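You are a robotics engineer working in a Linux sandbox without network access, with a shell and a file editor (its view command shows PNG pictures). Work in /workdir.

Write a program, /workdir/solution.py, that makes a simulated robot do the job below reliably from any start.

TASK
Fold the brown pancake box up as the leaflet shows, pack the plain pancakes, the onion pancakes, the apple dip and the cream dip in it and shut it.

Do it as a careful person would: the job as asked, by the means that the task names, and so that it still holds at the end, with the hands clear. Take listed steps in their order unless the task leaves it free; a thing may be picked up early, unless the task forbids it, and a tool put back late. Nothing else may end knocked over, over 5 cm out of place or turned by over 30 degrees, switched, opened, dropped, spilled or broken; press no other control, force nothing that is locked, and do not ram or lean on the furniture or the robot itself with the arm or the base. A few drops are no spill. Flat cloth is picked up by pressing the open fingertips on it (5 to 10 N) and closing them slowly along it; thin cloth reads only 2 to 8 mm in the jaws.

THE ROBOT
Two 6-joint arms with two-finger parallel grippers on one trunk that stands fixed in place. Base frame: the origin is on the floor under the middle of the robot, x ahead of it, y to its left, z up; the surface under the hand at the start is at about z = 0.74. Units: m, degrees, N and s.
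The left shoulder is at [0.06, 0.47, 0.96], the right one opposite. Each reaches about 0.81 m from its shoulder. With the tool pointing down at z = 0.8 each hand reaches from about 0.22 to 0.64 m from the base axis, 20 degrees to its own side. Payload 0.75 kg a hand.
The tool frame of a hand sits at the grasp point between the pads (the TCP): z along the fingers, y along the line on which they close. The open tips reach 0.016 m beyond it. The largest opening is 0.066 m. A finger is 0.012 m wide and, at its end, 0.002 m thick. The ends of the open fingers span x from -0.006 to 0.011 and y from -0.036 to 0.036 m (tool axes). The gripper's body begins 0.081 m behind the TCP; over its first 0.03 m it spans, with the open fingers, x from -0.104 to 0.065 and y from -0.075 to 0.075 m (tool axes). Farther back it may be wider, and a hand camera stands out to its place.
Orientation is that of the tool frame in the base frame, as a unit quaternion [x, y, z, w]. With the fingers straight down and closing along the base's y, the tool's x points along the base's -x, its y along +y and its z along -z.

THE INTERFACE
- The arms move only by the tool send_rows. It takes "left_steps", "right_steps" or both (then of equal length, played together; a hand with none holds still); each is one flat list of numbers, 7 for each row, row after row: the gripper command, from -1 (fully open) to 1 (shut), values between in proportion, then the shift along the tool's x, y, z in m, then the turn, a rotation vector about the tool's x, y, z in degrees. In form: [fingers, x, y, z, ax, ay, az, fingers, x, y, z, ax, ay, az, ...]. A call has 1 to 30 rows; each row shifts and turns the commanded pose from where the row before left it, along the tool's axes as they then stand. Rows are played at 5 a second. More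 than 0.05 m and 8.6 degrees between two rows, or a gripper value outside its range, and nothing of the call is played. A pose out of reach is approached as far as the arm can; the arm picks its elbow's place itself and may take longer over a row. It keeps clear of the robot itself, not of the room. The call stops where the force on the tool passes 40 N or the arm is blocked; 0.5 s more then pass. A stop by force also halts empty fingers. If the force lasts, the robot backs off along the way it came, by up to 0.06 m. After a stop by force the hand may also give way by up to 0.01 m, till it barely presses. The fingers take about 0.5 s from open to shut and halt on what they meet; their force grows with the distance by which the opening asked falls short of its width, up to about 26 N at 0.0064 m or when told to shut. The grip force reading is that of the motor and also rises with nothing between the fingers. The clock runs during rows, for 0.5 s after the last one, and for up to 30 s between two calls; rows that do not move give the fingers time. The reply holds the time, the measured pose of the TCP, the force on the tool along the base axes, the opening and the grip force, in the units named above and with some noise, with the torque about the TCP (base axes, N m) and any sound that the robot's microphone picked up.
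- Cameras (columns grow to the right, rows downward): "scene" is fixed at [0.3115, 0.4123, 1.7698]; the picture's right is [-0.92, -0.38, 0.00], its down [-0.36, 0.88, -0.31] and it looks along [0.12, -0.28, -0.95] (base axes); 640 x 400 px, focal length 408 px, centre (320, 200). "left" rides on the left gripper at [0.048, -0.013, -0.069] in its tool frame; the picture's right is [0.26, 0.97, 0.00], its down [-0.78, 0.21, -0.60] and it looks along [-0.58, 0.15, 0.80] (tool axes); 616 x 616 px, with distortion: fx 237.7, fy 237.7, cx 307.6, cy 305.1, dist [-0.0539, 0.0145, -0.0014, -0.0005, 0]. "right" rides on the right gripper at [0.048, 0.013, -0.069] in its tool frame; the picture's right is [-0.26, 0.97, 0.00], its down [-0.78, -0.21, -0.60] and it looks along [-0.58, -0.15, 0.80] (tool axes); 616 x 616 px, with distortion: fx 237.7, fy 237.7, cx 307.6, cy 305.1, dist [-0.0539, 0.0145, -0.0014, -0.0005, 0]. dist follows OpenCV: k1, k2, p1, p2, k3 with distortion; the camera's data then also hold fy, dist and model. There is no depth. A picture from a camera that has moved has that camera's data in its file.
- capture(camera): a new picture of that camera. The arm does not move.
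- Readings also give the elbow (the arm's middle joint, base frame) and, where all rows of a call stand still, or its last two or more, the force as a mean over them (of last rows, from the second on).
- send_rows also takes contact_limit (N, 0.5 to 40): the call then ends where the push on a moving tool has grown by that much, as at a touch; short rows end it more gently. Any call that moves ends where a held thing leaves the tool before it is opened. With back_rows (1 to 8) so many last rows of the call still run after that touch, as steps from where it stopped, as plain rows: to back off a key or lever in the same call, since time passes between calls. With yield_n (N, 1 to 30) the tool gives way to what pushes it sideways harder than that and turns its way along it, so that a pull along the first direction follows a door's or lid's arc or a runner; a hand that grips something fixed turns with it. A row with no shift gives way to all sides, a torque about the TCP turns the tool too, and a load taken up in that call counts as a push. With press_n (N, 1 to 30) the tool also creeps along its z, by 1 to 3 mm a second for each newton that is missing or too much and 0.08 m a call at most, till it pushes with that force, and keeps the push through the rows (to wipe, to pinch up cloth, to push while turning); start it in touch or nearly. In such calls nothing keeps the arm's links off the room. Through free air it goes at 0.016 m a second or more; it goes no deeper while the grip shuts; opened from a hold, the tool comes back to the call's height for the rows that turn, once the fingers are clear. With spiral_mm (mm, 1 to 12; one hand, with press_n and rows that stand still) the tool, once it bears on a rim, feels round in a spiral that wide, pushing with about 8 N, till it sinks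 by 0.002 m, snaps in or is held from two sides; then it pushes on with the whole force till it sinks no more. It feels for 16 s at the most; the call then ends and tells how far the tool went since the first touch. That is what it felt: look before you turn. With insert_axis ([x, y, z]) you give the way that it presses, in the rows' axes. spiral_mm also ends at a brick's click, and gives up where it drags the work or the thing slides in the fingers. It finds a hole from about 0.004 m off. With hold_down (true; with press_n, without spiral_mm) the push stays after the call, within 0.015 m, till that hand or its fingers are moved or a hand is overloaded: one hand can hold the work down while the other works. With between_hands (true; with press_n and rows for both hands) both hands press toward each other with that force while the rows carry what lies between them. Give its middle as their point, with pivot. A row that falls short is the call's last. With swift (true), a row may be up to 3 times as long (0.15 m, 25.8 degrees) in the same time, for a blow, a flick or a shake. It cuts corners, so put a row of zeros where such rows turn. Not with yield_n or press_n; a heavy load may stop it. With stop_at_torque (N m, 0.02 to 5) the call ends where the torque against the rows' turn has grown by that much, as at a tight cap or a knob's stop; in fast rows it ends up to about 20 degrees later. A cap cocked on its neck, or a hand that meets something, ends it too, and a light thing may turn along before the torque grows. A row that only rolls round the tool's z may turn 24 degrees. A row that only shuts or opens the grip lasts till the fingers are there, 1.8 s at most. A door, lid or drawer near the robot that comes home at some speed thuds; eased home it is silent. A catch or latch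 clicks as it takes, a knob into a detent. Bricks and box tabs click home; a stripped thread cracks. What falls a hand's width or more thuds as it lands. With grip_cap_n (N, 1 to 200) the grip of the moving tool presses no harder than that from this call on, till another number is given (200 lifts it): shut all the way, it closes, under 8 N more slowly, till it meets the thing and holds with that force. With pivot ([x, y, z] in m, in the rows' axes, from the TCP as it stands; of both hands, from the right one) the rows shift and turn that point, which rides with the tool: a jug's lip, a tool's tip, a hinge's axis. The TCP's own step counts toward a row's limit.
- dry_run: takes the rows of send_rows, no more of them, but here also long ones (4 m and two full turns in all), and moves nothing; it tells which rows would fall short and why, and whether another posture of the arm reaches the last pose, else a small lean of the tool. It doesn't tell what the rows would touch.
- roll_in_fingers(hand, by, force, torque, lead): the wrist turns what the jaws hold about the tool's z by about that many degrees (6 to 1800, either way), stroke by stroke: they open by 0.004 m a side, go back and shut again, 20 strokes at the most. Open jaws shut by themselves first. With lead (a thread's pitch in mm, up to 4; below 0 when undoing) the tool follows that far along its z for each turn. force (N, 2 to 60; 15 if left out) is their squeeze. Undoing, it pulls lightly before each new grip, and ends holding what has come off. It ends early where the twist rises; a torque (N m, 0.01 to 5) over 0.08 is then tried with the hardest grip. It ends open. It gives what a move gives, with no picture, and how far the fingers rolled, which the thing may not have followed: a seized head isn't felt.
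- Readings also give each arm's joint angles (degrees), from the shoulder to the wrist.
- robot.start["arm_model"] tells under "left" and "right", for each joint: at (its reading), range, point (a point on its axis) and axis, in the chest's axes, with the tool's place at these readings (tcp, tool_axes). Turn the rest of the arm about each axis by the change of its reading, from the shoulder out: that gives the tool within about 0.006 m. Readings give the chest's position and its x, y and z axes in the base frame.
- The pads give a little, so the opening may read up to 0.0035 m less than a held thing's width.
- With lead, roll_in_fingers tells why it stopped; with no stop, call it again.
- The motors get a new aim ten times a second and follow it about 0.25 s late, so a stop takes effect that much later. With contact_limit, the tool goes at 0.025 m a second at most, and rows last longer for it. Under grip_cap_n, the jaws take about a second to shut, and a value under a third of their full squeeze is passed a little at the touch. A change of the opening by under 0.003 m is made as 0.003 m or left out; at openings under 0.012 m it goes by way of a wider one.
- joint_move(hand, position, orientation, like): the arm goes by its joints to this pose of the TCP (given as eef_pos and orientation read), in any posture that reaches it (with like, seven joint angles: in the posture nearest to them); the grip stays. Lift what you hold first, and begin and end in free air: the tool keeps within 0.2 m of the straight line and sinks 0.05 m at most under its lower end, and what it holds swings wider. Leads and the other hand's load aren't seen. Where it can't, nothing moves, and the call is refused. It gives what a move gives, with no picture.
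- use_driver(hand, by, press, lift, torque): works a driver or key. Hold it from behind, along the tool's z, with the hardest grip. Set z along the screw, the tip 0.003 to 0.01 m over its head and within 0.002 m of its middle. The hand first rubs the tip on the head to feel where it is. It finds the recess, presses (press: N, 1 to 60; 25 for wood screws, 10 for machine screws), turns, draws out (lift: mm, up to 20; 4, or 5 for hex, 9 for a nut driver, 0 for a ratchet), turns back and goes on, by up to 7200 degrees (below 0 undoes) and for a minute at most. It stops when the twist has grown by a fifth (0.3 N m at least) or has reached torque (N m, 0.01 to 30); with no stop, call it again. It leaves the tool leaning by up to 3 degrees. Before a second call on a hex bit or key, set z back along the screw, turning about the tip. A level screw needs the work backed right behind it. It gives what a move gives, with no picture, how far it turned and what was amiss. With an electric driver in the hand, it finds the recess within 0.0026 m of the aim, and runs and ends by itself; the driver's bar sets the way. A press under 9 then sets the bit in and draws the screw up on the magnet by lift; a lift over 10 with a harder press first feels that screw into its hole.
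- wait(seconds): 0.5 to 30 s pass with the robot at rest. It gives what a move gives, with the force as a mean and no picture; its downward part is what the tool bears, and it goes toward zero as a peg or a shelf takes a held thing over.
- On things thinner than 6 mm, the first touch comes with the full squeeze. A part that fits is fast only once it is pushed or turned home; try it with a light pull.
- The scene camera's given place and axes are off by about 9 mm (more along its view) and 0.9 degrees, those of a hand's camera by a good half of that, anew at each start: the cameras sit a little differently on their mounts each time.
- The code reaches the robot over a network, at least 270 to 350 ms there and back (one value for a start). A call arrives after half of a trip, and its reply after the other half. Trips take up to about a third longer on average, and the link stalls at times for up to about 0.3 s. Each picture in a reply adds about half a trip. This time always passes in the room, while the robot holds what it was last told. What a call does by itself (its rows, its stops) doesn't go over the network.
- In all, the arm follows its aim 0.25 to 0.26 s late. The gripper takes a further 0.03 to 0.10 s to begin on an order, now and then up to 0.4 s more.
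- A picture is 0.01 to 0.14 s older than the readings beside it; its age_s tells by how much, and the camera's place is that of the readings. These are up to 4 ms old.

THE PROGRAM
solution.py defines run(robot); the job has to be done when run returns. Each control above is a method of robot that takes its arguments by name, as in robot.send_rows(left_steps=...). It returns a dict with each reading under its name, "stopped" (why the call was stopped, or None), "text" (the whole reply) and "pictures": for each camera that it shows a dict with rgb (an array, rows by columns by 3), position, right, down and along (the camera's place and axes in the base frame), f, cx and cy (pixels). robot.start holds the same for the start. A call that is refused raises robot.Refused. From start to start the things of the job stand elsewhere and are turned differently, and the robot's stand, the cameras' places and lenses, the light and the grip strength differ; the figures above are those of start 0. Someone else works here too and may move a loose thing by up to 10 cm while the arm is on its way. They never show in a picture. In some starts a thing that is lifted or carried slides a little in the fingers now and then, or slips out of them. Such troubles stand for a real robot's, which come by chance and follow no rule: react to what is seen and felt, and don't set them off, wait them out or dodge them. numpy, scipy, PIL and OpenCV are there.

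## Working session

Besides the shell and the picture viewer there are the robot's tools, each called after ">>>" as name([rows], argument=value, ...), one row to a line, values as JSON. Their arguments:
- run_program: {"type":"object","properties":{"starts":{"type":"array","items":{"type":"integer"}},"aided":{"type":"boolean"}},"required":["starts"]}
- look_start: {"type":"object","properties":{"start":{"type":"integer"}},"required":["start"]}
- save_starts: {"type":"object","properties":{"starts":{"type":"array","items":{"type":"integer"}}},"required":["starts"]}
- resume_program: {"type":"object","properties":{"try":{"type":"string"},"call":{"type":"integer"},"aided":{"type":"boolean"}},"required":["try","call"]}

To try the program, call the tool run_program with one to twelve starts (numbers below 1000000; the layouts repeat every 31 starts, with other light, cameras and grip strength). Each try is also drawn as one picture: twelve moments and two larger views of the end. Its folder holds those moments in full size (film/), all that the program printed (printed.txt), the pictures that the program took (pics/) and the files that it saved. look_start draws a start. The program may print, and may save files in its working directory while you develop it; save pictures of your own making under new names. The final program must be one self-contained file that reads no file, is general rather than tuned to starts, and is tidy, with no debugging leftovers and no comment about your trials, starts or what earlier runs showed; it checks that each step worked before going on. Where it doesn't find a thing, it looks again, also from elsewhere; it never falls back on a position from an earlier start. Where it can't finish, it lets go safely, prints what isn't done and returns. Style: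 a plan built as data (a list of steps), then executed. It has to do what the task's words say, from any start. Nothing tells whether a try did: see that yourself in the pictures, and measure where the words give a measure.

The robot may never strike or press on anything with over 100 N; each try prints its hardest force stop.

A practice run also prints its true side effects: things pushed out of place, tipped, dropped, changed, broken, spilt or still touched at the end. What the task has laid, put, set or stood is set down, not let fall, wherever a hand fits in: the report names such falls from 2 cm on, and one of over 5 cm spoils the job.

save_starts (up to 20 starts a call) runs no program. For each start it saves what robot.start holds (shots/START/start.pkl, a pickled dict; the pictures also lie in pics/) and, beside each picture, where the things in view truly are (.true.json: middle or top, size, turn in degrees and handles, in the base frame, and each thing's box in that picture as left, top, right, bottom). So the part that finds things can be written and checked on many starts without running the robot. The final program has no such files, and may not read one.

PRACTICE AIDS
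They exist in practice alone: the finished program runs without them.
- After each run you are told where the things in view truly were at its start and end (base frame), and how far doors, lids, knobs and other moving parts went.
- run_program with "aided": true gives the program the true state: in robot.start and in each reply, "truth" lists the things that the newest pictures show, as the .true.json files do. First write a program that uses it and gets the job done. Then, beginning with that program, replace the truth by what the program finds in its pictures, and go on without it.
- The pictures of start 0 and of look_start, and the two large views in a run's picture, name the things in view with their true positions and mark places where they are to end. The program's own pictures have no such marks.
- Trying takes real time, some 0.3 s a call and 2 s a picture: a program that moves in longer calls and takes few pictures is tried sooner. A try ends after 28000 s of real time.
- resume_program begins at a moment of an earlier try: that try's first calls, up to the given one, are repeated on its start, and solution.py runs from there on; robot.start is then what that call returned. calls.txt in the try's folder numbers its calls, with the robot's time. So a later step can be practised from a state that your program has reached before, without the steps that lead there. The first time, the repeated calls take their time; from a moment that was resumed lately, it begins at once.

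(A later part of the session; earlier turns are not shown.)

View /tmp/m.png

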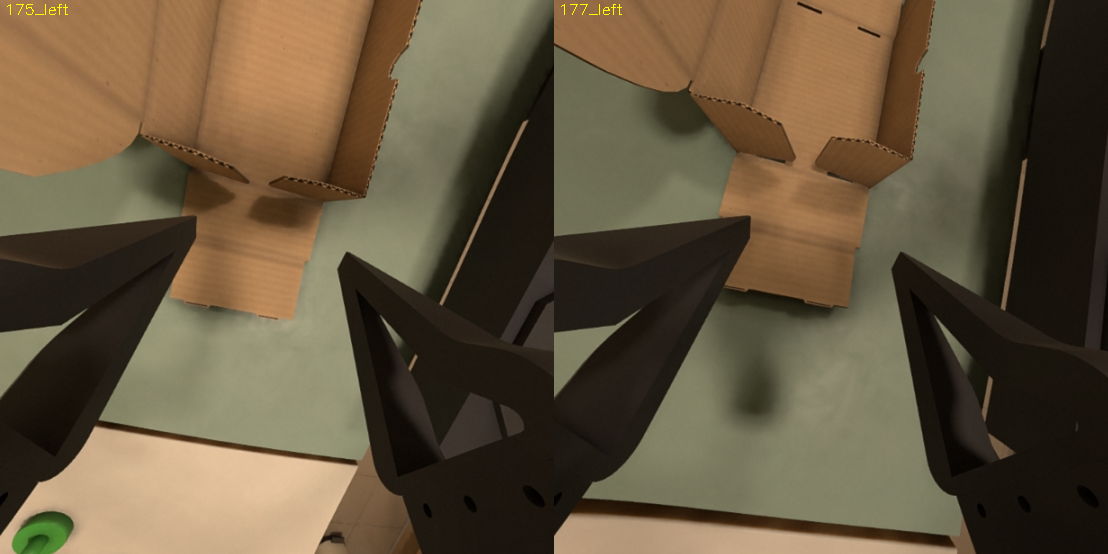

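```bash
cd /workdir && ls src ex dev && wc -l src/* && cat mk.py && cat ex/full.py
```

```text
dev:
cam.py
design.py
flags.sh
flat.py
geom.py
harness.py
jerr.py
load.py
mock.py
mont.py
old
rect.py
stubs.py
t_blank.py
t_fold.py
t_loc.py
t_search.py
t_tub.py

ex:
a.py
b.py
c.py
cal.py
d.py
e.py
f.py
full.py
g.py
h.py
i.py
j.py
k.py
l.py
lib.py
m.py
n.py
o.py
p.py
part.py
slide.py

src:
a_base.py
b_arm.py
c_box.py
d_see.py
d_tubs.py
e_job.py
f_fold.py
g_pack.py
h_lid.py
i_plan.py
   85 src/a_base.py
  267 src/b_arm.py
  109 src/c_box.py
  218 src/d_see.py
   48 src/d_tubs.py
   89 src/e_job.py
  303 src/f_fold.py
   86 src/g_pack.py
  105 src/h_lid.py
   70 src/i_plan.py
 1380 total
#!/usr/bin/env python3
# mk.py exp.py [run mark]
import sys,glob,pickle,base64,zlib,py_compile
src=''.join(open(f).read() for f in sorted(glob.glob('/workdir/src/[a-y]_*.py')))
state=None
if len(sys.argv)>2:
    d=glob.glob(f'/workdir/runs/{sys.argv[2]}*')[0]; m=pickle.load(open(d+'/marks.pkl','rb'))[sys.argv[3]]
    state=base64.b64encode(zlib.compress(pickle.dumps(m))).decode(); print('resume',d.split('/')[-1],'call',m[0])
open('/workdir/solution.py','w').write(src+f'STATE={state!r}\n'+open('/workdir/dev/harness.py').read()+open(sys.argv[1]).read())
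py_compile.compile('/workdir/solution.py',doraise=True)
def main(j):
    for i in range(getattr(j,'next',0),len(PLAN)):
        j.next=i; mark(f'{i}',PLAN[i].what); perform(j,PLAN[i])
```

```bash
cd /workdir && cat src/a_base.py src/b_arm.py src/c_box.py
```

```text
import copy
import re
from functools import cached_property

import cv2
import numpy as np
from scipy.ndimage import map_coordinates
from scipy.optimize import least_squares
from scipy.spatial.transform import Rotation

MM = 0.001
TABLE = 0.740
UP = np.array([0.0, 0.0, 1.0])
HANDS = ("left", "right")


class Trouble(Exception):
    """A step could not be done."""


def require(condition, complaint):
    if not condition:
        raise Trouble(complaint)


# ---------------------------------------------------------------- geometry

def unit(v):
    v = np.asarray(v, float)
    return v / np.linalg.norm(v)


def cos(degrees):
    return np.cos(np.radians(degrees))


def sin(degrees):
    return np.sin(np.radians(degrees))


def turn(axis, degrees):
    x, y, z = unit(axis)
    k = np.array([[0, -z, y], [z, 0, -x], [-y, x, 0]])
    return np.eye(3) + sin(degrees) * k + (1 - cos(degrees)) * k @ k


def rotvec(R):
    return Rotation.from_matrix(R).as_rotvec(degrees=True)


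def from_rotvec(v):
    return Rotation.from_rotvec(v, degrees=True).as_matrix()


def orthonormal(M):
    u, _, v = np.linalg.svd(M)
    return u @ v


def frame(z, y):
    """Tool axes with the fingers along z, closing as nearly as possible along y."""
    z = unit(z)
    y = unit(np.asarray(y, float) - z * np.dot(y, z))
    return np.column_stack([np.cross(y, z), y, z])


def heading(azimuth, dip=0.0):
    return np.array([cos(azimuth) * cos(dip), sin(azimuth) * cos(dip), -sin(dip)])


def pointing(azimuth, dip, roll=0.0, lean=0.0):
    """Tool axes for fingers pointing this way. Unrolled, they close in the upright plane, the +y finger on top;
    lean swings them about the line on which they close."""
    return frame(heading(azimuth, dip), heading(azimuth, dip - 90)) @ turn([0, 1, 0], lean) @ turn(UP, roll)


def sweep(first, last, step):
    """Values from first to last, both included, no more than step apart."""
    return np.linspace(first, last, int(np.ceil(abs(last - first) / step)) + 1)


def ramp(x, xs, ys):
    return float(np.interp(x, xs, ys))


# ---------------------------------------------------------------- the arms

MOVING_JOINTS = [0, 1, 3, 4, 5, 6]
JOINT_GIVE = np.array([0.7, 0.21, 0.15, 1.0, 0.35, 0.8])  # degrees per N m
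FULL_GAP = 66.0
TIP = np.array([2.5, 0.0, 16.0]) * MM
PALM = np.array([0.0, 0.0, -50.0]) * MM


def fingertip(side, gap):
    """The end of the +y (1) or -y (-1) finger's pad, in tool axes."""
    return TIP + [0, side * gap / 2 * MM, 0]


class Pose:
    """A wanted state of a hand: its point 'at' (tool axes) lies at 'place'; gap in mm, push in N.
    Mirrored axes give the mirror image of a pose, in which the fingers change places."""

    def __init__(self, place, axes, gap, at=TIP, push=(0, 0, 0)):
        swap = np.array([1, np.sign(np.linalg.det(axes)), 1])
        self.place, self.axes, self.gap = np.array(place, float), axes * swap, gap
        self.at, self.push = at * swap, np.array(push, float)

    @property
    def tcp(self):
        return self.place - self.axes @ self.at

    def but(self, shift=0.0, **changes):
        values = {**vars(self), **changes}
        values["place"] = values["place"] + shift
        return Pose(**values)

    def swung(self, centre, R):
        return self.but(place=centre + R @ (self.place - centre), axes=R @ self.axes)

    def backed(self, mm):
        return self.but(shift=-self.axes[:, 2] * mm * MM, push=(0, 0, 0))

    def toward(self, other, step, degrees=6.0):
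        """Poses on the straight way to another, this one left out."""
        start = self.tcp + self.axes @ other.at
        swing = rotvec(other.axes @ self.axes.T)
        n = max(1, int(np.ceil(max(np.linalg.norm(other.place - start) / (step * MM), np.linalg.norm(swing) / degrees,
                                   np.linalg.norm(other.push - self.push) / 5) - 1e-6)))
        return [Pose(start + (other.place - start) * k, from_rotvec(swing * k) @ self.axes,
                     self.gap + (other.gap - self.gap) * k, other.at, self.push + (other.push - self.push) * k)
                for k in np.arange(1, n + 1) / n]


class Chain:
    """Kinematics of one arm."""

    def __init__(self, model, chest):
        self.at = np.array(model["at"])[MOVING_JOINTS]
        self.points = np.array(model["point"])[MOVING_JOINTS] + chest
        self.axes = np.array([unit(a) for a in np.array(model["axis"])[MOVING_JOINTS]])
        self.limits = np.array(model["range"])[MOVING_JOINTS]
        self.tcp = np.array(model["tcp"]) + chest
        self.tool = orthonormal(np.array(model["tool_axes"]).T)

    def corrected(self, offsets, shift):
        """The same arm with its joints truly so many degrees beyond their readings and its foot shifted."""
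        other = copy.copy(self)
        other.at, other.points, other.tcp = self.at - offsets, self.points + shift, self.tcp + shift
        return other

    def links(self, q):
        """The TCP's place and axes, and each joint's place and axis."""
        R, t = np.eye(3), np.zeros(3)
        points, axes = np.zeros((6, 3)), np.zeros((6, 3))
        for i in range(6):
            points[i], axes[i] = R @ self.points[i] + t, R @ self.axes[i]
            R = R @ turn(self.axes[i], q[i] - self.at[i])
            t = points[i] - R @ self.points[i]
        return R @ self.tcp + t, R @ self.tool, points, axes

    def pose(self, q):
        return self.links(q)[:2]

    def solve(self, p, R, q):
        """Joint angles for a pose, starting from q, and by how much they miss it."""
        q = np.array(q, float)
        for _ in range(40):
            here, axes_now, points, axes = self.links(q)
            miss = np.r_[p - here, 0.2 * np.radians(rotvec(R @ axes_now.T))]
            if np.linalg.norm(miss) < 1e-5:
                break
            J = np.hstack([np.cross(axes, here - points), 0.2 * axes]).T
            step = np.degrees(np.linalg.solve(J.T @ J + 1e-6 * np.eye(6), J.T @ miss))
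            q = np.clip(q + step * min(1, 20 / np.abs(step).max()), *self.limits.T)
        return q, np.linalg.norm(miss)

    def placed(self, q, at, place):
        """These joint angles, with shoulder and elbow changed so that a point of the hand comes to a place."""
        q = np.array(q, float)
        for _ in range(30):
            p, R, points, axes = self.links(q)
            J = np.cross(axes[:3], p + R @ at - points[:3]).T
            step = np.degrees(np.linalg.solve(J.T @ J + 1e-5 * np.eye(3), J.T @ (place - p - R @ at)))
            if np.abs(step).max() < 0.02:
                break
            q[:3] = np.clip(q[:3] + step * min(1, 25 / np.abs(step).max()), *self.limits[:3].T)
        return q

    def posture(self, p, R):
        """Joint angles for a pose with the wrist bent down, and by how much they miss it."""
        wrist = self.tool.T @ (self.points[4] - self.tcp)
        q = self.placed([0, 10, 90, 0, 0, 0], wrist, p + R @ wrist)
        _, flat, _, axes = self.links(q)
        basis = orthonormal(np.column_stack([axes[3], axes[4], np.cross(axes[3], axes[4])]))
        a, b, c = Rotation.from_matrix(basis.T @ R @ flat.T @ basis).as_euler("XYX", degrees=True)
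        q[3:] = (np.array([a, b, c * np.sign(axes[5] @ axes[3])]) + 180) % 360 - 180
        return self.solve(p, R, np.clip(q, *self.limits.T))

    def give(self, q, force):
        """By how much the joints' aims have to lead for the fingertips to push with this force."""
        p, R, points, axes = self.links(q)
        return (np.cross(p + R @ TIP - points, force) * axes).sum(1) * JOINT_GIVE

    def play(self, q):
        """Where each joint's aim has to lie for it to stand at q: middle and half width of its friction band."""
        p, R, points, axes = self.links(q)
        load = np.zeros(6)
        masses = [(6, p + R @ [-0.01, 0, -0.11], 0.9), (4, points[3], 0.7), (2, (points[1] + 2 * points[2]) / 3, 0.8)]
        for n, place, kg in masses:
            load[:n] += (np.cross(place - points[:n], -9.81 * kg * UP) * axes[:n]).sum(1)
        sag = np.array([0, -0.166, 0.109, 0, 0.024, 0]) + np.array([0, -0.119, -0.152, -0.436, -0.182, 0]) * load
        band = np.array([0.147, 0.141, 0.28, 0.14, 0.19, 0.13]) + np.array([0, 0.075, 0, 0, 0, 0]) * np.abs(load)
        return sag, band


class Arm:
    """One arm: moves through wanted true poses, allowing for joint offsets, sag and friction."""

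    def __init__(self, robot, name):
        self.robot, self.name = robot, name
        self.partner, self.unsure, self.clicks = None, False, 0
        self.told = self.chain = Chain(robot.start["arm_model"][name], np.array(robot.start["chest position"]))
        self.read(robot.start)
        self.settle(FULL_GAP)
        (p, R), (place, axes) = self.read_pose, camera_pose(robot.start["pictures"][name])
        self.told_mount = self.mount = (R.T @ (place - p), R.T @ axes)

    def read(self, reply):
        n = self.name
        self.read_pose = (np.array(reply[n + "_eef_pos"]), Rotation.from_quat(reply[n + "_orientation"]).as_matrix())
        self.q = self.told.solve(*self.read_pose, np.array(reply[n + "_joint angles"])[MOVING_JOINTS])[0]
        self.force = np.array(reply[n + "_force"])
        self.opening = reply[n + "_opening"] / MM

    def settle(self, gap, aim=None):
        """Take the arm's present place as its goal."""
        self.aim = aim or self.read_pose
        self.q_goal, self.drift, self.lead = self.q.copy(), np.zeros(6), np.zeros(6)
        self.goal = Pose(*self.pose, gap, at=np.zeros(3))

    @property
    def pose(self):
        return self.chain.pose(self.q)

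    def point(self, at=TIP):
        p, R = self.pose
        return p + R @ at

    @property
    def miss(self):
        """From the goal to where the hand has got to."""
        return self.point(self.goal.at) - self.goal.place

    def look(self):
        picture = self.robot.capture(camera=self.name)["pictures"][self.name]
        place, axes = camera_pose(picture)
        R = axes @ self.told_mount[1].T
        view = View(picture, self.told.solve(place - R @ self.told_mount[0], R, self.q)[0])
        return view.carried(self.chain, self.mount)

    def reached(self, pose, solution):
        if solution[1] > 0.002:
            raise Trouble(f"the {self.name} arm does not reach {np.round(pose.place, 3)}")
        return solution[0]

    def joints(self, pose, near):
        return self.reached(pose, self.chain.solve(pose.tcp, pose.axes, near))

    def row(self, pose, q):
        lead = self.told.give(q, pose.push)
        self.drift = np.clip(self.drift + (q + lead - self.q_goal - self.lead) / 0.12, -1, 1)
        sag, band = self.told.play(q)
        p, R = self.told.pose(q + lead + sag + band * self.drift)
        old_p, old_R = self.aim
        self.aim, self.q_goal, self.lead, self.goal = (p, R), q, lead, pose
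        return [np.clip(1 - 2 * pose.gap / FULL_GAP, -1, 1), *(old_R.T @ (p - old_p)), *rotvec(old_R.T @ R)]

    def play(self, track, **options):
        """Play pairs of a pose and its joint angles, a row each. What leaves the fingers does not end the move."""
        while track:
            steps = [float(x) for pose, q in track[:30] for x in self.row(pose, q)]
            reply = self.robot.send_rows(**{self.name + "_steps": steps}, **options)
            self.read(reply)
            self.clicks += sum(line.count("click") for line in reply["text"].splitlines() if line.startswith("heard"))
            why = reply["stopped"] or ("out of reach" in reply["text"] and "out of reach")
            if not why:
                self.partner.read(reply)
                track = track[30:]
                continue
            row = re.search(r"row (\d+)", why)
            (pose, q), *later = track[min(int(row[1]) if row else 30, len(track)) - 1:]
            self.halted(pose.gap)
            if reply["stopped"]:
                self.partner.resume()
            if "left the tool" not in why:
                raise Trouble(f"the {self.name} arm was held up: {why}")
            track = [(part, self.joints(part, q)) for part in self.goal.toward(pose, 10)] + later

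    def halted(self, gap):
        """A stop has put the aim where the hand then stood; it has sagged from there since."""
        self.settle(gap, self.told.pose(self.q + self.told.play(self.q)[0]))
        self.unsure = True

    def resume(self):
        """The other hand's stop has put this one's aim where it stands: press again if it did."""
        self.aim, self.drift = self.read_pose, np.zeros(6)
        if self.goal.push.any():
            self.play([(self.goal, self.q_goal)] * 2)

    def move(self, *poses, step=20.0, rest=0, **options):
        """Go through poses on straight lines, by step mm a row at most."""
        track = [(self.goal, self.q_goal)]
        for key in poses:
            for pose in track[-1][0].toward(key, step):
                last, q = track[-1]
                parts = np.abs(self.joints(pose, q) - q).max() / 12
                for part in last.toward(pose, step, 6.0 / parts) if parts > 1 else [pose]:
                    track.append((part, self.joints(part, track[-1][1])))
        self.play(track[1:] + track[-1:] * rest, **options)

    def travel(self, *poses, rest=0):
        """Go through poses in free air: the hand on straight lines, the wrist joint by joint."""
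        if self.unsure or np.linalg.norm(self.miss) > 0.008:
            self.anchor(self.goal, self.q_goal)
        track = [(self.goal, self.q_goal)]
        for key in poses:
            start, end = track[-1][1], self.reached(key, self.chain.posture(key.tcp, key.axes))
            first, last = (p + R @ PALM for p, R in map(self.chain.pose, (start, end)))
            way = [self.chain.placed(start + (end - start) * k, PALM, first + (last - first) * k) for k in np.linspace(0, 1, 17)]
            places, turns = zip(*map(self.chain.pose, way))
            rows = np.cumsum([0] + [max(np.linalg.norm(places[i + 1] - places[i]) / 0.04, np.abs(way[i + 1] - way[i]).max() / 14,
                                        np.linalg.norm(rotvec(turns[i + 1] @ turns[i].T)) / 7, 1e-3) for i in range(16)])
            for row in sweep(0, rows[-1], 1)[1:-1]:
                q = np.array([np.interp(row, rows, angles) for angles in np.transpose(way)])
                track.append((Pose(*self.chain.pose(q), key.gap, np.zeros(3)), q))
            track.append((key, end))
        self.play(track[1:] + track[-1:] * rest)

    def grip(self, gap, rows=3, cap=200):
        self.play([(self.goal.but(gap=gap), self.q_goal)] * rows, grip_cap_n=cap)

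    def anchor(self, pose, q=None):
        """Go to a pose by the robot's own joint move, after which its aim is known exactly."""
        q = self.reached(pose, self.chain.posture(pose.tcp, pose.axes)) if q is None else q
        p, R = self.told.pose(q)
        self.read(self.robot.joint_move(hand=self.name, position=list(p), like=list(np.insert(q, 2, 0)),
                                        orientation=list(Rotation.from_matrix(R).as_quat())))
        self.settle(self.goal.gap, (p, R))
        self.unsure = False


# ---------------------------------------------------------------- the box

# Box axes: x along the long side, y toward the lid, z up; mm, from the middle of the floor, on the table.
CARD = 3.0
WALL_CREASE, EAR_CREASE, SIDE_CREASE, RIM_CREASE, INNER_CREASE = 69.0, 100.0, 103.3, 166.3, 173.2
LID_CREASE, WING_CREASE, TUCK_CREASE = 131.7, 92.5, 266.3
WALL_EDGE, EAR_EDGE, INNER_EDGE, WING_EDGE, TUCK_EDGE = 131.0, 165.2, 235.0, 146.8, 324.0
SIDES = {"left": -1, "right": 1}


def both_sides(half):
    return half + [(-x, y) for x, y in reversed(half)]


def blank_panels():
    """Each panel's parent, the way from its crease to its far edge, its crease's distance and its flat outline."""
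    panels = {
        "floor": (None, None, 0, both_sides([(SIDE_CREASE, -69), (SIDE_CREASE, 69)])),
        "front wall": ("floor", (0, -1), WALL_CREASE,
                       both_sides([(2, -121), (8, -124.5), (11, -131), (100, -131), (100, -69)])),
        "back wall": ("floor", (0, 1), WALL_CREASE, both_sides([(100, 69), (100, LID_CREASE)])),
        "lid": ("back wall", (0, 1), LID_CREASE, both_sides([(92.5, LID_CREASE), (92.5, TUCK_CREASE)])),
        "tuck": ("lid", (0, 1), TUCK_CREASE,
                 both_sides([(88.3, TUCK_CREASE), (88.3, 304), (83.5, 315.5), (75, 322), (65, TUCK_EDGE)])),
    }
    ear = [(100, 71), (162, 71), (165.2, 75), (165.2, 114), (140.5, 126.6), (100, 129.7)]
    inner = [(173.2, 66), (235, 63), (235, 50), (237.7, 47), (237.7, 25), (235, 22)]
    wing = [(92.5, 133), (99, 134.8), (111, 141), (122, 150.5), (134, 167), (146.8, 190), (146.8, 241.3), (92.5, 260.5)]
    for side, s in SIDES.items():
        for name, parent, crease, outline in [
            ("front ear", "front wall", EAR_CREASE, [(x, -y) for x, y in ear]),
            ("back ear", "back wall", EAR_CREASE, ear),
            ("outer", "floor", SIDE_CREASE, [(103.3, -69), (166.3, -69), (166.3, 69), (103.3, 69)]),
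            ("rim", side + " outer", RIM_CREASE, [(166.3, -66), (173.2, -66), (173.2, 66), (166.3, 66)]),
            ("inner", side + " rim", INNER_CREASE, inner + [(x, -y) for x, y in reversed(inner)]),
            ("wing", "lid", WING_CREASE, wing),
        ]:
            panels[f"{side} {name}"] = (parent, (s, 0), crease, [(s * x, y) for x, y in outline])
    return panels


PANELS = blank_panels()


class Box:
    """Where the box stands and how far each panel is folded. With mirror -1 its right end is called the left one."""

    def __init__(self, x, y, yaw, folds=None, mirror=1):
        self.x, self.y, self.yaw, self.mirror = x, y, yaw, mirror
        self.folds = dict(folds or dict.fromkeys(PANELS, 0.0))

    def but(self, folds=(), **changes):
        return Box(**{**vars(self), **changes, "folds": {**self.folds, **dict(folds)}})

    def mirrored(self):
        other = {"left": "right", "right": "left"}
        folds = {" ".join(other.get(word, word) for word in name.split()): fold for name, fold in self.folds.items()}
        return self.but(folds, mirror=-self.mirror)

    @property
    def axes(self):
        return turn(UP, self.yaw) * [self.mirror, 1, 1]

    def at(self, x, y, z=0.0):
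        return np.array([self.x, self.y, TABLE]) + self.axes @ [x, y, z] * MM

    def shifted(self, x, y):
        return self.but(x=self.at(x, y)[0], y=self.at(x, y)[1])

    def local(self, point):
        return (np.asarray(point) - self.at(0, 0)) @ self.axes / MM

    def pointing(self, *angles, **more):
        return self.axes @ pointing(*angles, **more)

    def placing(self, name):
        """The turn and shift that take a panel's flat coordinates, in m, to the base frame."""
        parent, outward, crease, _ = PANELS[name]
        if parent is None:
            return self.axes, self.at(0, 0)
        R, t = self.placing(parent)
        hinge = np.array([*np.multiply(outward, crease), CARD / 2]) * MM
        fold = turn(np.cross([*outward, 0], UP), self.folds[name])
        return R @ fold, t + R @ (hinge - fold @ hinge)

    def on(self, name, x, y, z=CARD / 2):
        R, t = self.placing(name)
        return R @ [x, y, z] * MM + t

    def carry(self, name, pose):
        """A pose given in a panel's flat coordinates, as it lies with the panel folded."""
        R, t = self.placing(name)
        return pose.but(place=R @ pose.place + t, axes=R @ pose.axes)

    def toward(self, other, step=8.0, degrees=4.0):
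        """States on the way to another, this one left out."""
        angles = [other.yaw - self.yaw] + [other.folds[name] - self.folds[name] for name in PANELS]
        n = max(1, int(np.ceil(max(np.hypot(other.x - self.x, other.y - self.y) / (step * MM),
                                   np.abs(angles).max() / degrees))))
        return [Box(self.x + (other.x - self.x) * k, self.y + (other.y - self.y) * k, self.yaw + angles[0] * k,
                    {name: self.folds[name] + angle * k for name, angle in zip(PANELS, angles[1:])}, self.mirror)
                for k in np.arange(1, n + 1) / n]

    def outline(self, name, z=CARD / 2):
        R, t = self.placing(name)
        flat = np.array(PANELS[name][3], float)
        return np.c_[flat, np.full(len(flat), z)] * MM @ R.T + t
```

```bash
cd /workdir && cat src/d_see.py src/d_tubs.py src/e_job.py
```

```text
# ---------------------------------------------------------------- seeing

def camera_pose(picture):
    axes = orthonormal(np.column_stack([picture["right"], picture["down"], picture["along"]]))
    return np.array(picture["position"], float), axes


class View:
    """A picture with its camera; q holds the joint angles of the arm that carries it."""

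    def __init__(self, picture, q=None):
        self.q = q
        self.place, self.axes = camera_pose(picture)
        self.focal = np.array([picture["f"], picture.get("fy", picture["f"])])
        self.centre = np.array([picture["cx"], picture["cy"]])
        self.lens = np.array(picture.get("dist", np.zeros(5)), float)
        self.rgb = cv2.GaussianBlur(picture["rgb"].astype(np.float32), (0, 0), 0.7)
        self.light = self.rgb.mean(2)
        self.redness = (self.rgb[..., 0] - self.rgb[..., 1]) / (3 * self.light + 10)

    def carried(self, chain, mount):
        p, R = chain.pose(self.q)
        self.place, self.axes = p + R @ mount[0], R @ mount[1]
        return self

    @cached_property
    def kinds(self):
        """1 where the picture shows brown card, -1 where it shows the green table, else 0."""
        pixels = self.project(np.stack(np.meshgrid(sweep(0.26, 0.6, 0.01), sweep(-0.25, 0.65, 0.01), TABLE), -1))
        red, light = self.sample(self.redness, pixels, 0), self.sample(self.light, pixels, 0)
        dark = 0.4 * np.percentile(light[light > 0], 80)
        red = self.redness - np.percentile(red[light > 1.5 * dark], 10)
        return (self.light > dark) * np.select([red < 0.06, red < 0.23], [-1.0, 1.0])

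    def kind_at(self, points):
        return self.sample(self.kinds, self.project(points), 0)

    def above(self, box):
        """This camera, turned to a box and with a lens wide enough to show all of it."""
        other = copy.copy(self)
        other.axes, other.focal = frame(box.at(0, 60) - self.place, self.axes[:, 1]), self.focal / 2.5
        return other

    def project(self, points):
        local = (np.asarray(points) - self.place) @ self.axes
        x, y = np.moveaxis(local[..., :2] / np.maximum(local[..., 2:], 1e-3), -1, 0)
        k1, k2, p1, p2, k3 = self.lens
        r2 = np.minimum(x * x + y * y, 4.0)
        radial = 1 + r2 * (k1 + r2 * (k2 + r2 * k3))
        u, v = x * radial + 2 * p1 * x * y + p2 * (r2 + 2 * x * x), y * radial + p1 * (r2 + 2 * y * y) + 2 * p2 * x * y
        return np.clip(np.stack([u, v], -1) * self.focal + self.centre, -1e5, 1e5)

    def sample(self, image, pixels, outside=np.nan):
        return map_coordinates(image, [pixels[..., 1], pixels[..., 0]], order=1, cval=outside)


def edge_samples(name, spacing=5.0):
    """Points along a panel's outline, with the outward normal at each (flat coordinates, mm)."""
    corners = np.array(PANELS[name][3], float)
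    following = np.roll(corners, -1, 0)
    sense = np.sign((corners[:, 0] * following[:, 1] - corners[:, 1] * following[:, 0]).sum())
    points, normals = [], []
    for a, b in zip(corners, following):
        n = int(np.linalg.norm(b - a) / spacing)
        for k in range(n):
            points.append([*(a + (b - a) * (k + 0.5) / n), CARD / 2])
            normals.append([*(sense * unit(b - a)[::-1] * [1, -1]), 0])
    return np.array(points), np.array(normals)


SAMPLES = {name: edge_samples(name) for name in PANELS}


def silhouette(view, box):
    """The box's outline as it should show: panel names, flat points (m), pixels and outward directions."""
    covered = np.zeros(view.light.shape, np.uint8)
    found = []
    for name, (points, normals) in SAMPLES.items():
        R, t = box.placing(name)
        world = points * MM @ R.T + t
        ahead = (world - view.place) @ view.axes[:, 2] > 0.02
        if not ahead.any():
            continue
        points, normals, world = points[ahead], normals[ahead], world[ahead]
        pixels = view.project(world)
        cv2.fillPoly(covered, [np.round(pixels).astype(np.int32)], 1)
        along = view.project(world + np.cross(UP, normals) * MM @ R.T) - pixels
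        out = along[:, ::-1] * [1, -1] / (np.linalg.norm(along, axis=1, keepdims=True) + 1e-9)
        out *= np.sign(((view.project(world + normals * MM @ R.T) - pixels) * out).sum(1))[:, None]
        face = np.sign(((view.project(world + R[:, 2] * MM) - pixels) * out).sum(1))
        flat = (points + np.outer(face, UP) * CARD / 2) * MM
        found.append((np.full(len(flat), name), flat, view.project(flat @ R.T + t), out))
    names, flat, pixels, out = (np.concatenate(part) for part in zip(*found))
    free = np.all([view.sample(covered, pixels + out * d, 1) == 0 for d in (2.5, 6)], 0)
    return names[free], flat[free], pixels[free], out[free]


class Edges:
    """Where brown card gives way to the green table, near the outline that a box should have."""

    def __init__(self, view, box, reach):
        names, flat, pixels, out = silhouette(view, box)
        offsets = np.arange(-reach - 4, reach + 4.1, 0.5)
        lines = pixels[:, None] + out[:, None] * offsets[:, None]
        red, light = view.sample(view.redness, lines), view.sample(view.light, lines, 0)
        inner, outer = (red[:, :-16] + red[:, 3:-13]) / 2, (red[:, 13:-3] + red[:, 16:]) / 2
        before, after, middle = red[:, 8:-8], red[:, 9:-7], (inner + outer) / 2
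        lit = np.minimum(light[:, :-16], light[:, 16:]) > 45
        step = lit & (inner - outer > 0.06) & (inner - outer < 0.19) & (before > middle) & (after <= middle)
        distance = np.where(step, offsets[8:-8] + 0.5 * (before - middle) / np.where(step, before - after, 1), np.inf)
        nearest = distance[np.arange(len(distance)), np.abs(distance).argmin(1)] if len(distance) else np.zeros(0)
        hit = np.isfinite(nearest)
        self.view, self.expected = view, names
        self.names, self.flat, self.out = names[hit], flat[hit], out[hit]
        self.pixels = pixels[hit] + self.out * nearest[hit, None]
        self.groups = {name: self.names == name for name in set(self.names)}

    def misfit(self, box):
        world = np.zeros_like(self.flat)
        for name, group in self.groups.items():
            R, t = box.placing(name)
            world[group] = self.flat[group] @ R.T + t
        return ((self.view.project(world) - self.pixels) * self.out).sum(1)


def fit_outline(views, model, spread, reaches):
    """Fit values, each about as large as its spread, for which model(values) gives the box that the views show."""
    spread = np.array(spread, float)
    x = np.zeros(len(spread))
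    for reach in reaches:
        box = model(x * spread)
        edges = [Edges(view, box, reach) for view in views]
        width = max(reach / 6, 0.7)

        def residuals(x):
            box = model(x * spread)
            r = np.concatenate([e.misfit(box) for e in edges]) / width
            return np.r_[0.5 * np.sign(r) * np.sqrt(np.log1p(r * r)), x]

        result = least_squares(residuals, x, method="lm", max_nfev=12 * (len(x) + 1), xtol=1e-3, ftol=1e-4)
        x = result.x
    box = model(x * spread)
    good = np.concatenate([e.names[np.abs(e.misfit(box)) < 1.5] for e in edges])
    doubt = np.sqrt(np.diag(np.linalg.inv(result.jac.T @ result.jac))) * spread
    return x * spread, doubt, good


def border(view, box, width):
    """Places that lie so many mm inside and outside of the box's outline, as a camera sees it."""
    names, flat, _, out = silhouette(view, box)
    for name in set(names):
        R, t = box.placing(name)
        flat[names == name] = flat[names == name] @ R.T + t
    across = out @ view.axes[:, :2].T * width * MM
    return flat - across, flat + across


def clash(views, box):
    """The share of the box's outline inside which the pictures show the table instead."""
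    inside = np.concatenate([view.kind_at(border(view, box, 4)[0]) for view in views])
    return (inside < -0.5).sum() / max((np.abs(inside) > 0.5).sum(), 1)


def likeliest_fold(views, box, panel):
    """The fold of a panel that suits the pictures best; where they tell little, the one that it is taken to have."""
    def score(fold):
        total = -0.1 * abs(fold - box.folds[panel])
        for view in views:
            inside, outside = map(view.kind_at, border(view, box.but({panel: fold}), 4))
            total += ((inside > 0.5) & (outside < -0.5)).sum() - (inside < -0.5).sum()
        return total

    return max([box.folds[panel], *range(0, 106, 3)], key=score)


def search(view, box, reach, swing):
    """The place, within reach mm and swing degrees of a box's, at which its outline suits a picture best."""
    for step, degrees in [(16, 6), (5, 2)]:
        inside, outside = (points[::3] - box.at(0, 0) for points in border(view.above(box), box, step * 0.6))
        offsets = sweep(-reach, reach, step) * MM
        places = box.at(0, 0) + np.stack(np.meshgrid(offsets, offsets, 0), -1).reshape(-1, 1, 3)
        best = (-np.inf, box)
        for angle in sweep(-swing, swing, degrees):
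            within, without = (view.kind_at(places + points @ turn(UP, angle).T) for points in (inside, outside))
            score = (within - without).mean(1)
            if score.max() > best[0]:
                x, y, _ = places[score.argmax(), 0]
                best = (score.max(), box.but(x=x, y=y, yaw=box.yaw + angle))
        box, reach, swing = best[1], 20, 8
    return box, best[0] / 2


def fit_box(views, box, panels):
    """The box, moved and with these panels turned to suit the pictures, and at how many points it does."""
    def model(x):
        return box.but({panel: box.folds[panel] + angle for panel, angle in zip(panels, x[3:])},
                       x=box.x + x[0] * MM, y=box.y + x[1] * MM, yaw=box.yaw + x[2])

    x, doubt, good = fit_outline(views, model, [8, 8, 4] + [8] * len(panels), (30, 20, 12, 6, 3))
    print("  fit", x[:3].round(1), doubt[:3].round(1), len(good), "clash %.2f" % clash(views, model(x)), *[f"{p} {model(x).folds[p]:.0f}+-{d:.0f}" for p, d in zip(panels, doubt[3:])])  # dev
    return model(x), len(good)


def calibrate(arm, views, box):
    """Fit the arm's joint offsets, its height and its camera's mount, and the flat blank's place, to pictures."""
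    def model(x):
        arm.chain = arm.told.corrected(x[:6], UP * x[6] * MM)
        arm.mount = (arm.told_mount[0] + x[7:10] * MM, from_rotvec(x[10:13]) @ arm.told_mount[1])
        for view in views:
            view.carried(arm.chain, arm.mount)
        return box.but(x=box.x + x[13] * MM, y=box.y + x[14] * MM, yaw=box.yaw + x[15])

    spread = [0.7, 0.7, 0.7, 3, 3, 3, 4, 4, 4, 4, 0.5, 0.5, 0.5, 20, 20, 4]
    x, doubt, good = fit_outline(views, model, spread, (40, 30, 20, 12, 6, 3, 3))
    print('calib', x, len(good))  # dev
    return model(x), len(good)




TUB_RADIUS, LABEL_RADIUS, TUB_HEIGHT = 27.8, 20.3, 26.5
RAYS = np.array([heading(azimuth)[:2] for azimuth in range(0, 360, 10)])
# How much bluer than its white label each thing's edge is, as a logarithm.
TINTS = {"plain pancakes": 0.03, "onion pancakes": -0.37, "apple dip": -0.9, "cream dip": 0.85}


def level_picture(view, middle, half):
    """The logarithm of the colours on a level square round a point, a cell for each mm."""
    offsets = np.arange(-half, half + 1) * MM
    grid = middle + np.dstack([*np.meshgrid(offsets, offsets, indexing="ij"), np.zeros((len(offsets),) * 2)])
    pixels = view.project(grid).astype(np.float32)
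    return np.log(cv2.remap(view.rgb, pixels[..., 0], pixels[..., 1], cv2.INTER_LINEAR) + 8)


def on_rings(picture, cell, radii):
    """A picture's colours on circles round a cell."""
    cells = (cell + RAYS[:, None] * np.asarray(radii)[:, None]).astype(np.float32)
    return cv2.remap(picture, cells[..., 1], cells[..., 0], cv2.INTER_LINEAR).reshape(-1, 3)


def roundness(picture, radius):
    """For each cell, how plainly an edge runs round it at this distance, from 0 to 1."""
    rows, columns = np.gradient(cv2.GaussianBlur(picture, (0, 0), 1.0), axis=(0, 1))
    score = 0
    for ray in RAYS:
        across = np.linalg.norm(rows * ray[0] + columns * ray[1], axis=2)
        along = np.linalg.norm(rows * ray[1] - columns * ray[0], axis=2)
        edge = np.maximum(across - along, 0) / (across + 0.05)
        score += cv2.warpAffine(edge, np.c_[np.eye(2), -radius * ray[::-1]], edge.shape)
    return score / len(RAYS)


def find_tubs(view, near, half):
    """The foot of each tub that stands within half mm of a point and as high as it, by name."""
    picture = level_picture(view, near + UP * TUB_HEIGHT * MM, half + 32)
    rim = roundness(picture, TUB_RADIUS)
    score = rim + 0.5 * roundness(picture, LABEL_RADIUS)
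    peaks = np.argwhere((score == cv2.dilate(score, np.ones((41, 41), np.uint8))) & (score > 0.5) & (rim > 0.38))
    found = {}
    for cell in sorted(peaks, key=lambda cell: score[tuple(cell)]):
        label = np.percentile(on_rings(picture, cell, [9, 12, 15]), 70, axis=0)
        red, _, blue = np.median(on_rings(picture, cell, [24]), 0) - label
        if label.mean() > 4.5 and abs(label[0] - label[1]) < 0.35:
            name = min(TINTS, key=lambda name: abs(TINTS[name] - blue + red))
            found[name] = near + np.r_[cell - half - 32, 0] * MM
    return found


# ---------------------------------------------------------------- finding the box

REST = {"left": Pose([0.30, 0.56, 0.96], pointing(0, 90, -90), FULL_GAP),
        "right": Pose([0.33, -0.25, 0.99], pointing(0, 90, -90), FULL_GAP)}

# Where each hand looks at the flat blank from: shift (m), height (m), azimuth, dip and roll.
LOOKS = {"left": [(-0.06, 0.0, 0.20, 0, 90, -90), (0.02, -0.10, 0.15, 70, 90, -90), (0.03, 0.0, 0.13, 30, 55, 90),
                  (0.10, 0.08, 0.17, -150, 90, -90), (0.02, 0.14, 0.15, -80, 90, -90), (0.0, 0.05, 0.12, -90, 50, 180),
                  (0.03, 0.0, 0.13, -80, 55, 90), (0.0, 0.04, 0.13, 150, 70, 90)],
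         "right": [(0.0, -0.02, 0.20, 90, 90, -90), (0.05, -0.05, 0.16, 135, 90, -90), (0.0, 0.06, 0.22, 20, 55, 135),
                   (-0.04, -0.02, 0.15, 50, 90, -90), (0.05, 0.08, 0.12, 100, 40, 0), (0.0, 0.10, 0.15, 90, 40, 90)]}


class Job:
    def __init__(self, robot):
        self.robot = robot
        self.left, self.right = Arm(robot, "left"), Arm(robot, "right")
        self.left.partner, self.right.partner = self.right, self.left
        self.box = Box(0.38, 0.25, -90)
        self.tubs = {}

    @property
    def worker(self):
        """The arm at what is called the box's left end; the other one holds the box."""
        return self.left if self.box.axes[1, 0] < 0 else self.right

    def scene(self):
        return View(self.robot.capture(camera="scene")["pictures"]["scene"])

    def survey(self, arm, centre):
        """Look at the blank from all sides, to learn the arm's errors and the blank's place as this arm finds it."""
        poses = [Pose([centre[0] + x, centre[1] + y, TABLE + height], pointing(*angles), FULL_GAP)
                 for x, y, height, *angles in LOOKS[arm.name]]
        arm.anchor(poses[0])
        views = []
        for pose in poses:
            arm.travel(pose, rest=2)
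            views.append(arm.look())
        box, matches = calibrate(arm, views, search(views[0], self.box, 130, 48)[0])
        arm.settle(FULL_GAP, arm.aim)
        arm.travel(REST[arm.name])
        print(arm.name, "clash", np.array([clash([view], box) for view in views]), "box", box.x, box.y, box.yaw)  # dev
        require(matches > 500 and max(clash([view], box) for view in views) < 0.15, "the flat box does not show clearly")
        return box

    def find_box(self):
        self.box = search(self.scene(), self.box, 220, 180)[0]
        self.box = self.survey(self.left, (np.clip(self.box.x, 0.36, 0.42), np.clip(self.box.y, 0.14, 0.36)))
        seen = self.survey(self.right, (0.36, 0.0))
        twist = self.box.yaw - seen.yaw
        foot = self.right.chain.points[0]
        shift = self.box.at(0, 0) - foot - turn(UP, twist) @ (seen.at(0, 0) - foot)
        print("twist", twist, "shift", shift * 1e3)  # dev
        require(abs(twist) < 3 and np.linalg.norm(shift) < 20 * MM, "the two hands find the box in different places")
        self.right.chain = self.right.chain.corrected(np.eye(6)[0] * twist * self.right.chain.axes[0, 2], shift)
        self.right.settle(FULL_GAP, self.right.aim)

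    def locate(self, views, *panels):
        """Fit where the box stands and how far these panels are folded; tell whether the pictures bear that out."""
        box, matches = fit_box(views, self.box, panels)
        for panel in panels:
            fold = likeliest_fold(views, box, panel)
            if abs(fold - box.folds[panel]) > 10:
                print("scan", panel, fold)  # dev
                box, matches = fit_box(views, box.but({panel: fold}), panels)
        if matches < 30 or clash(views, box) > 0.25:
            return False
        self.box = box
        return True

    def view(self, x, y, z, dip):
        """A picture that the left hand takes of the end of the box on its side."""
        box = self.box if self.worker is self.left else self.box.mirrored()
        self.left.travel(Pose(box.at(x, y, z), box.pointing(0, dip, 90), FULL_GAP), rest=1)
        return self.left.look()

    def inspect(self, *panels):
        """Look at the box from its left end. Where it is not there, look for it from high above."""
        for height in (240, 300, None):
            views = [self.view(-150, -10, 140, 65), self.view(-200, -20, 120, 48)]
            if self.locate(views, *panels):
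                say("looked")
                return
            require(height, "the box is not to be found")
            self.box = search(self.view(-190, -20, height, 75), self.box, 130, 36)[0]
```

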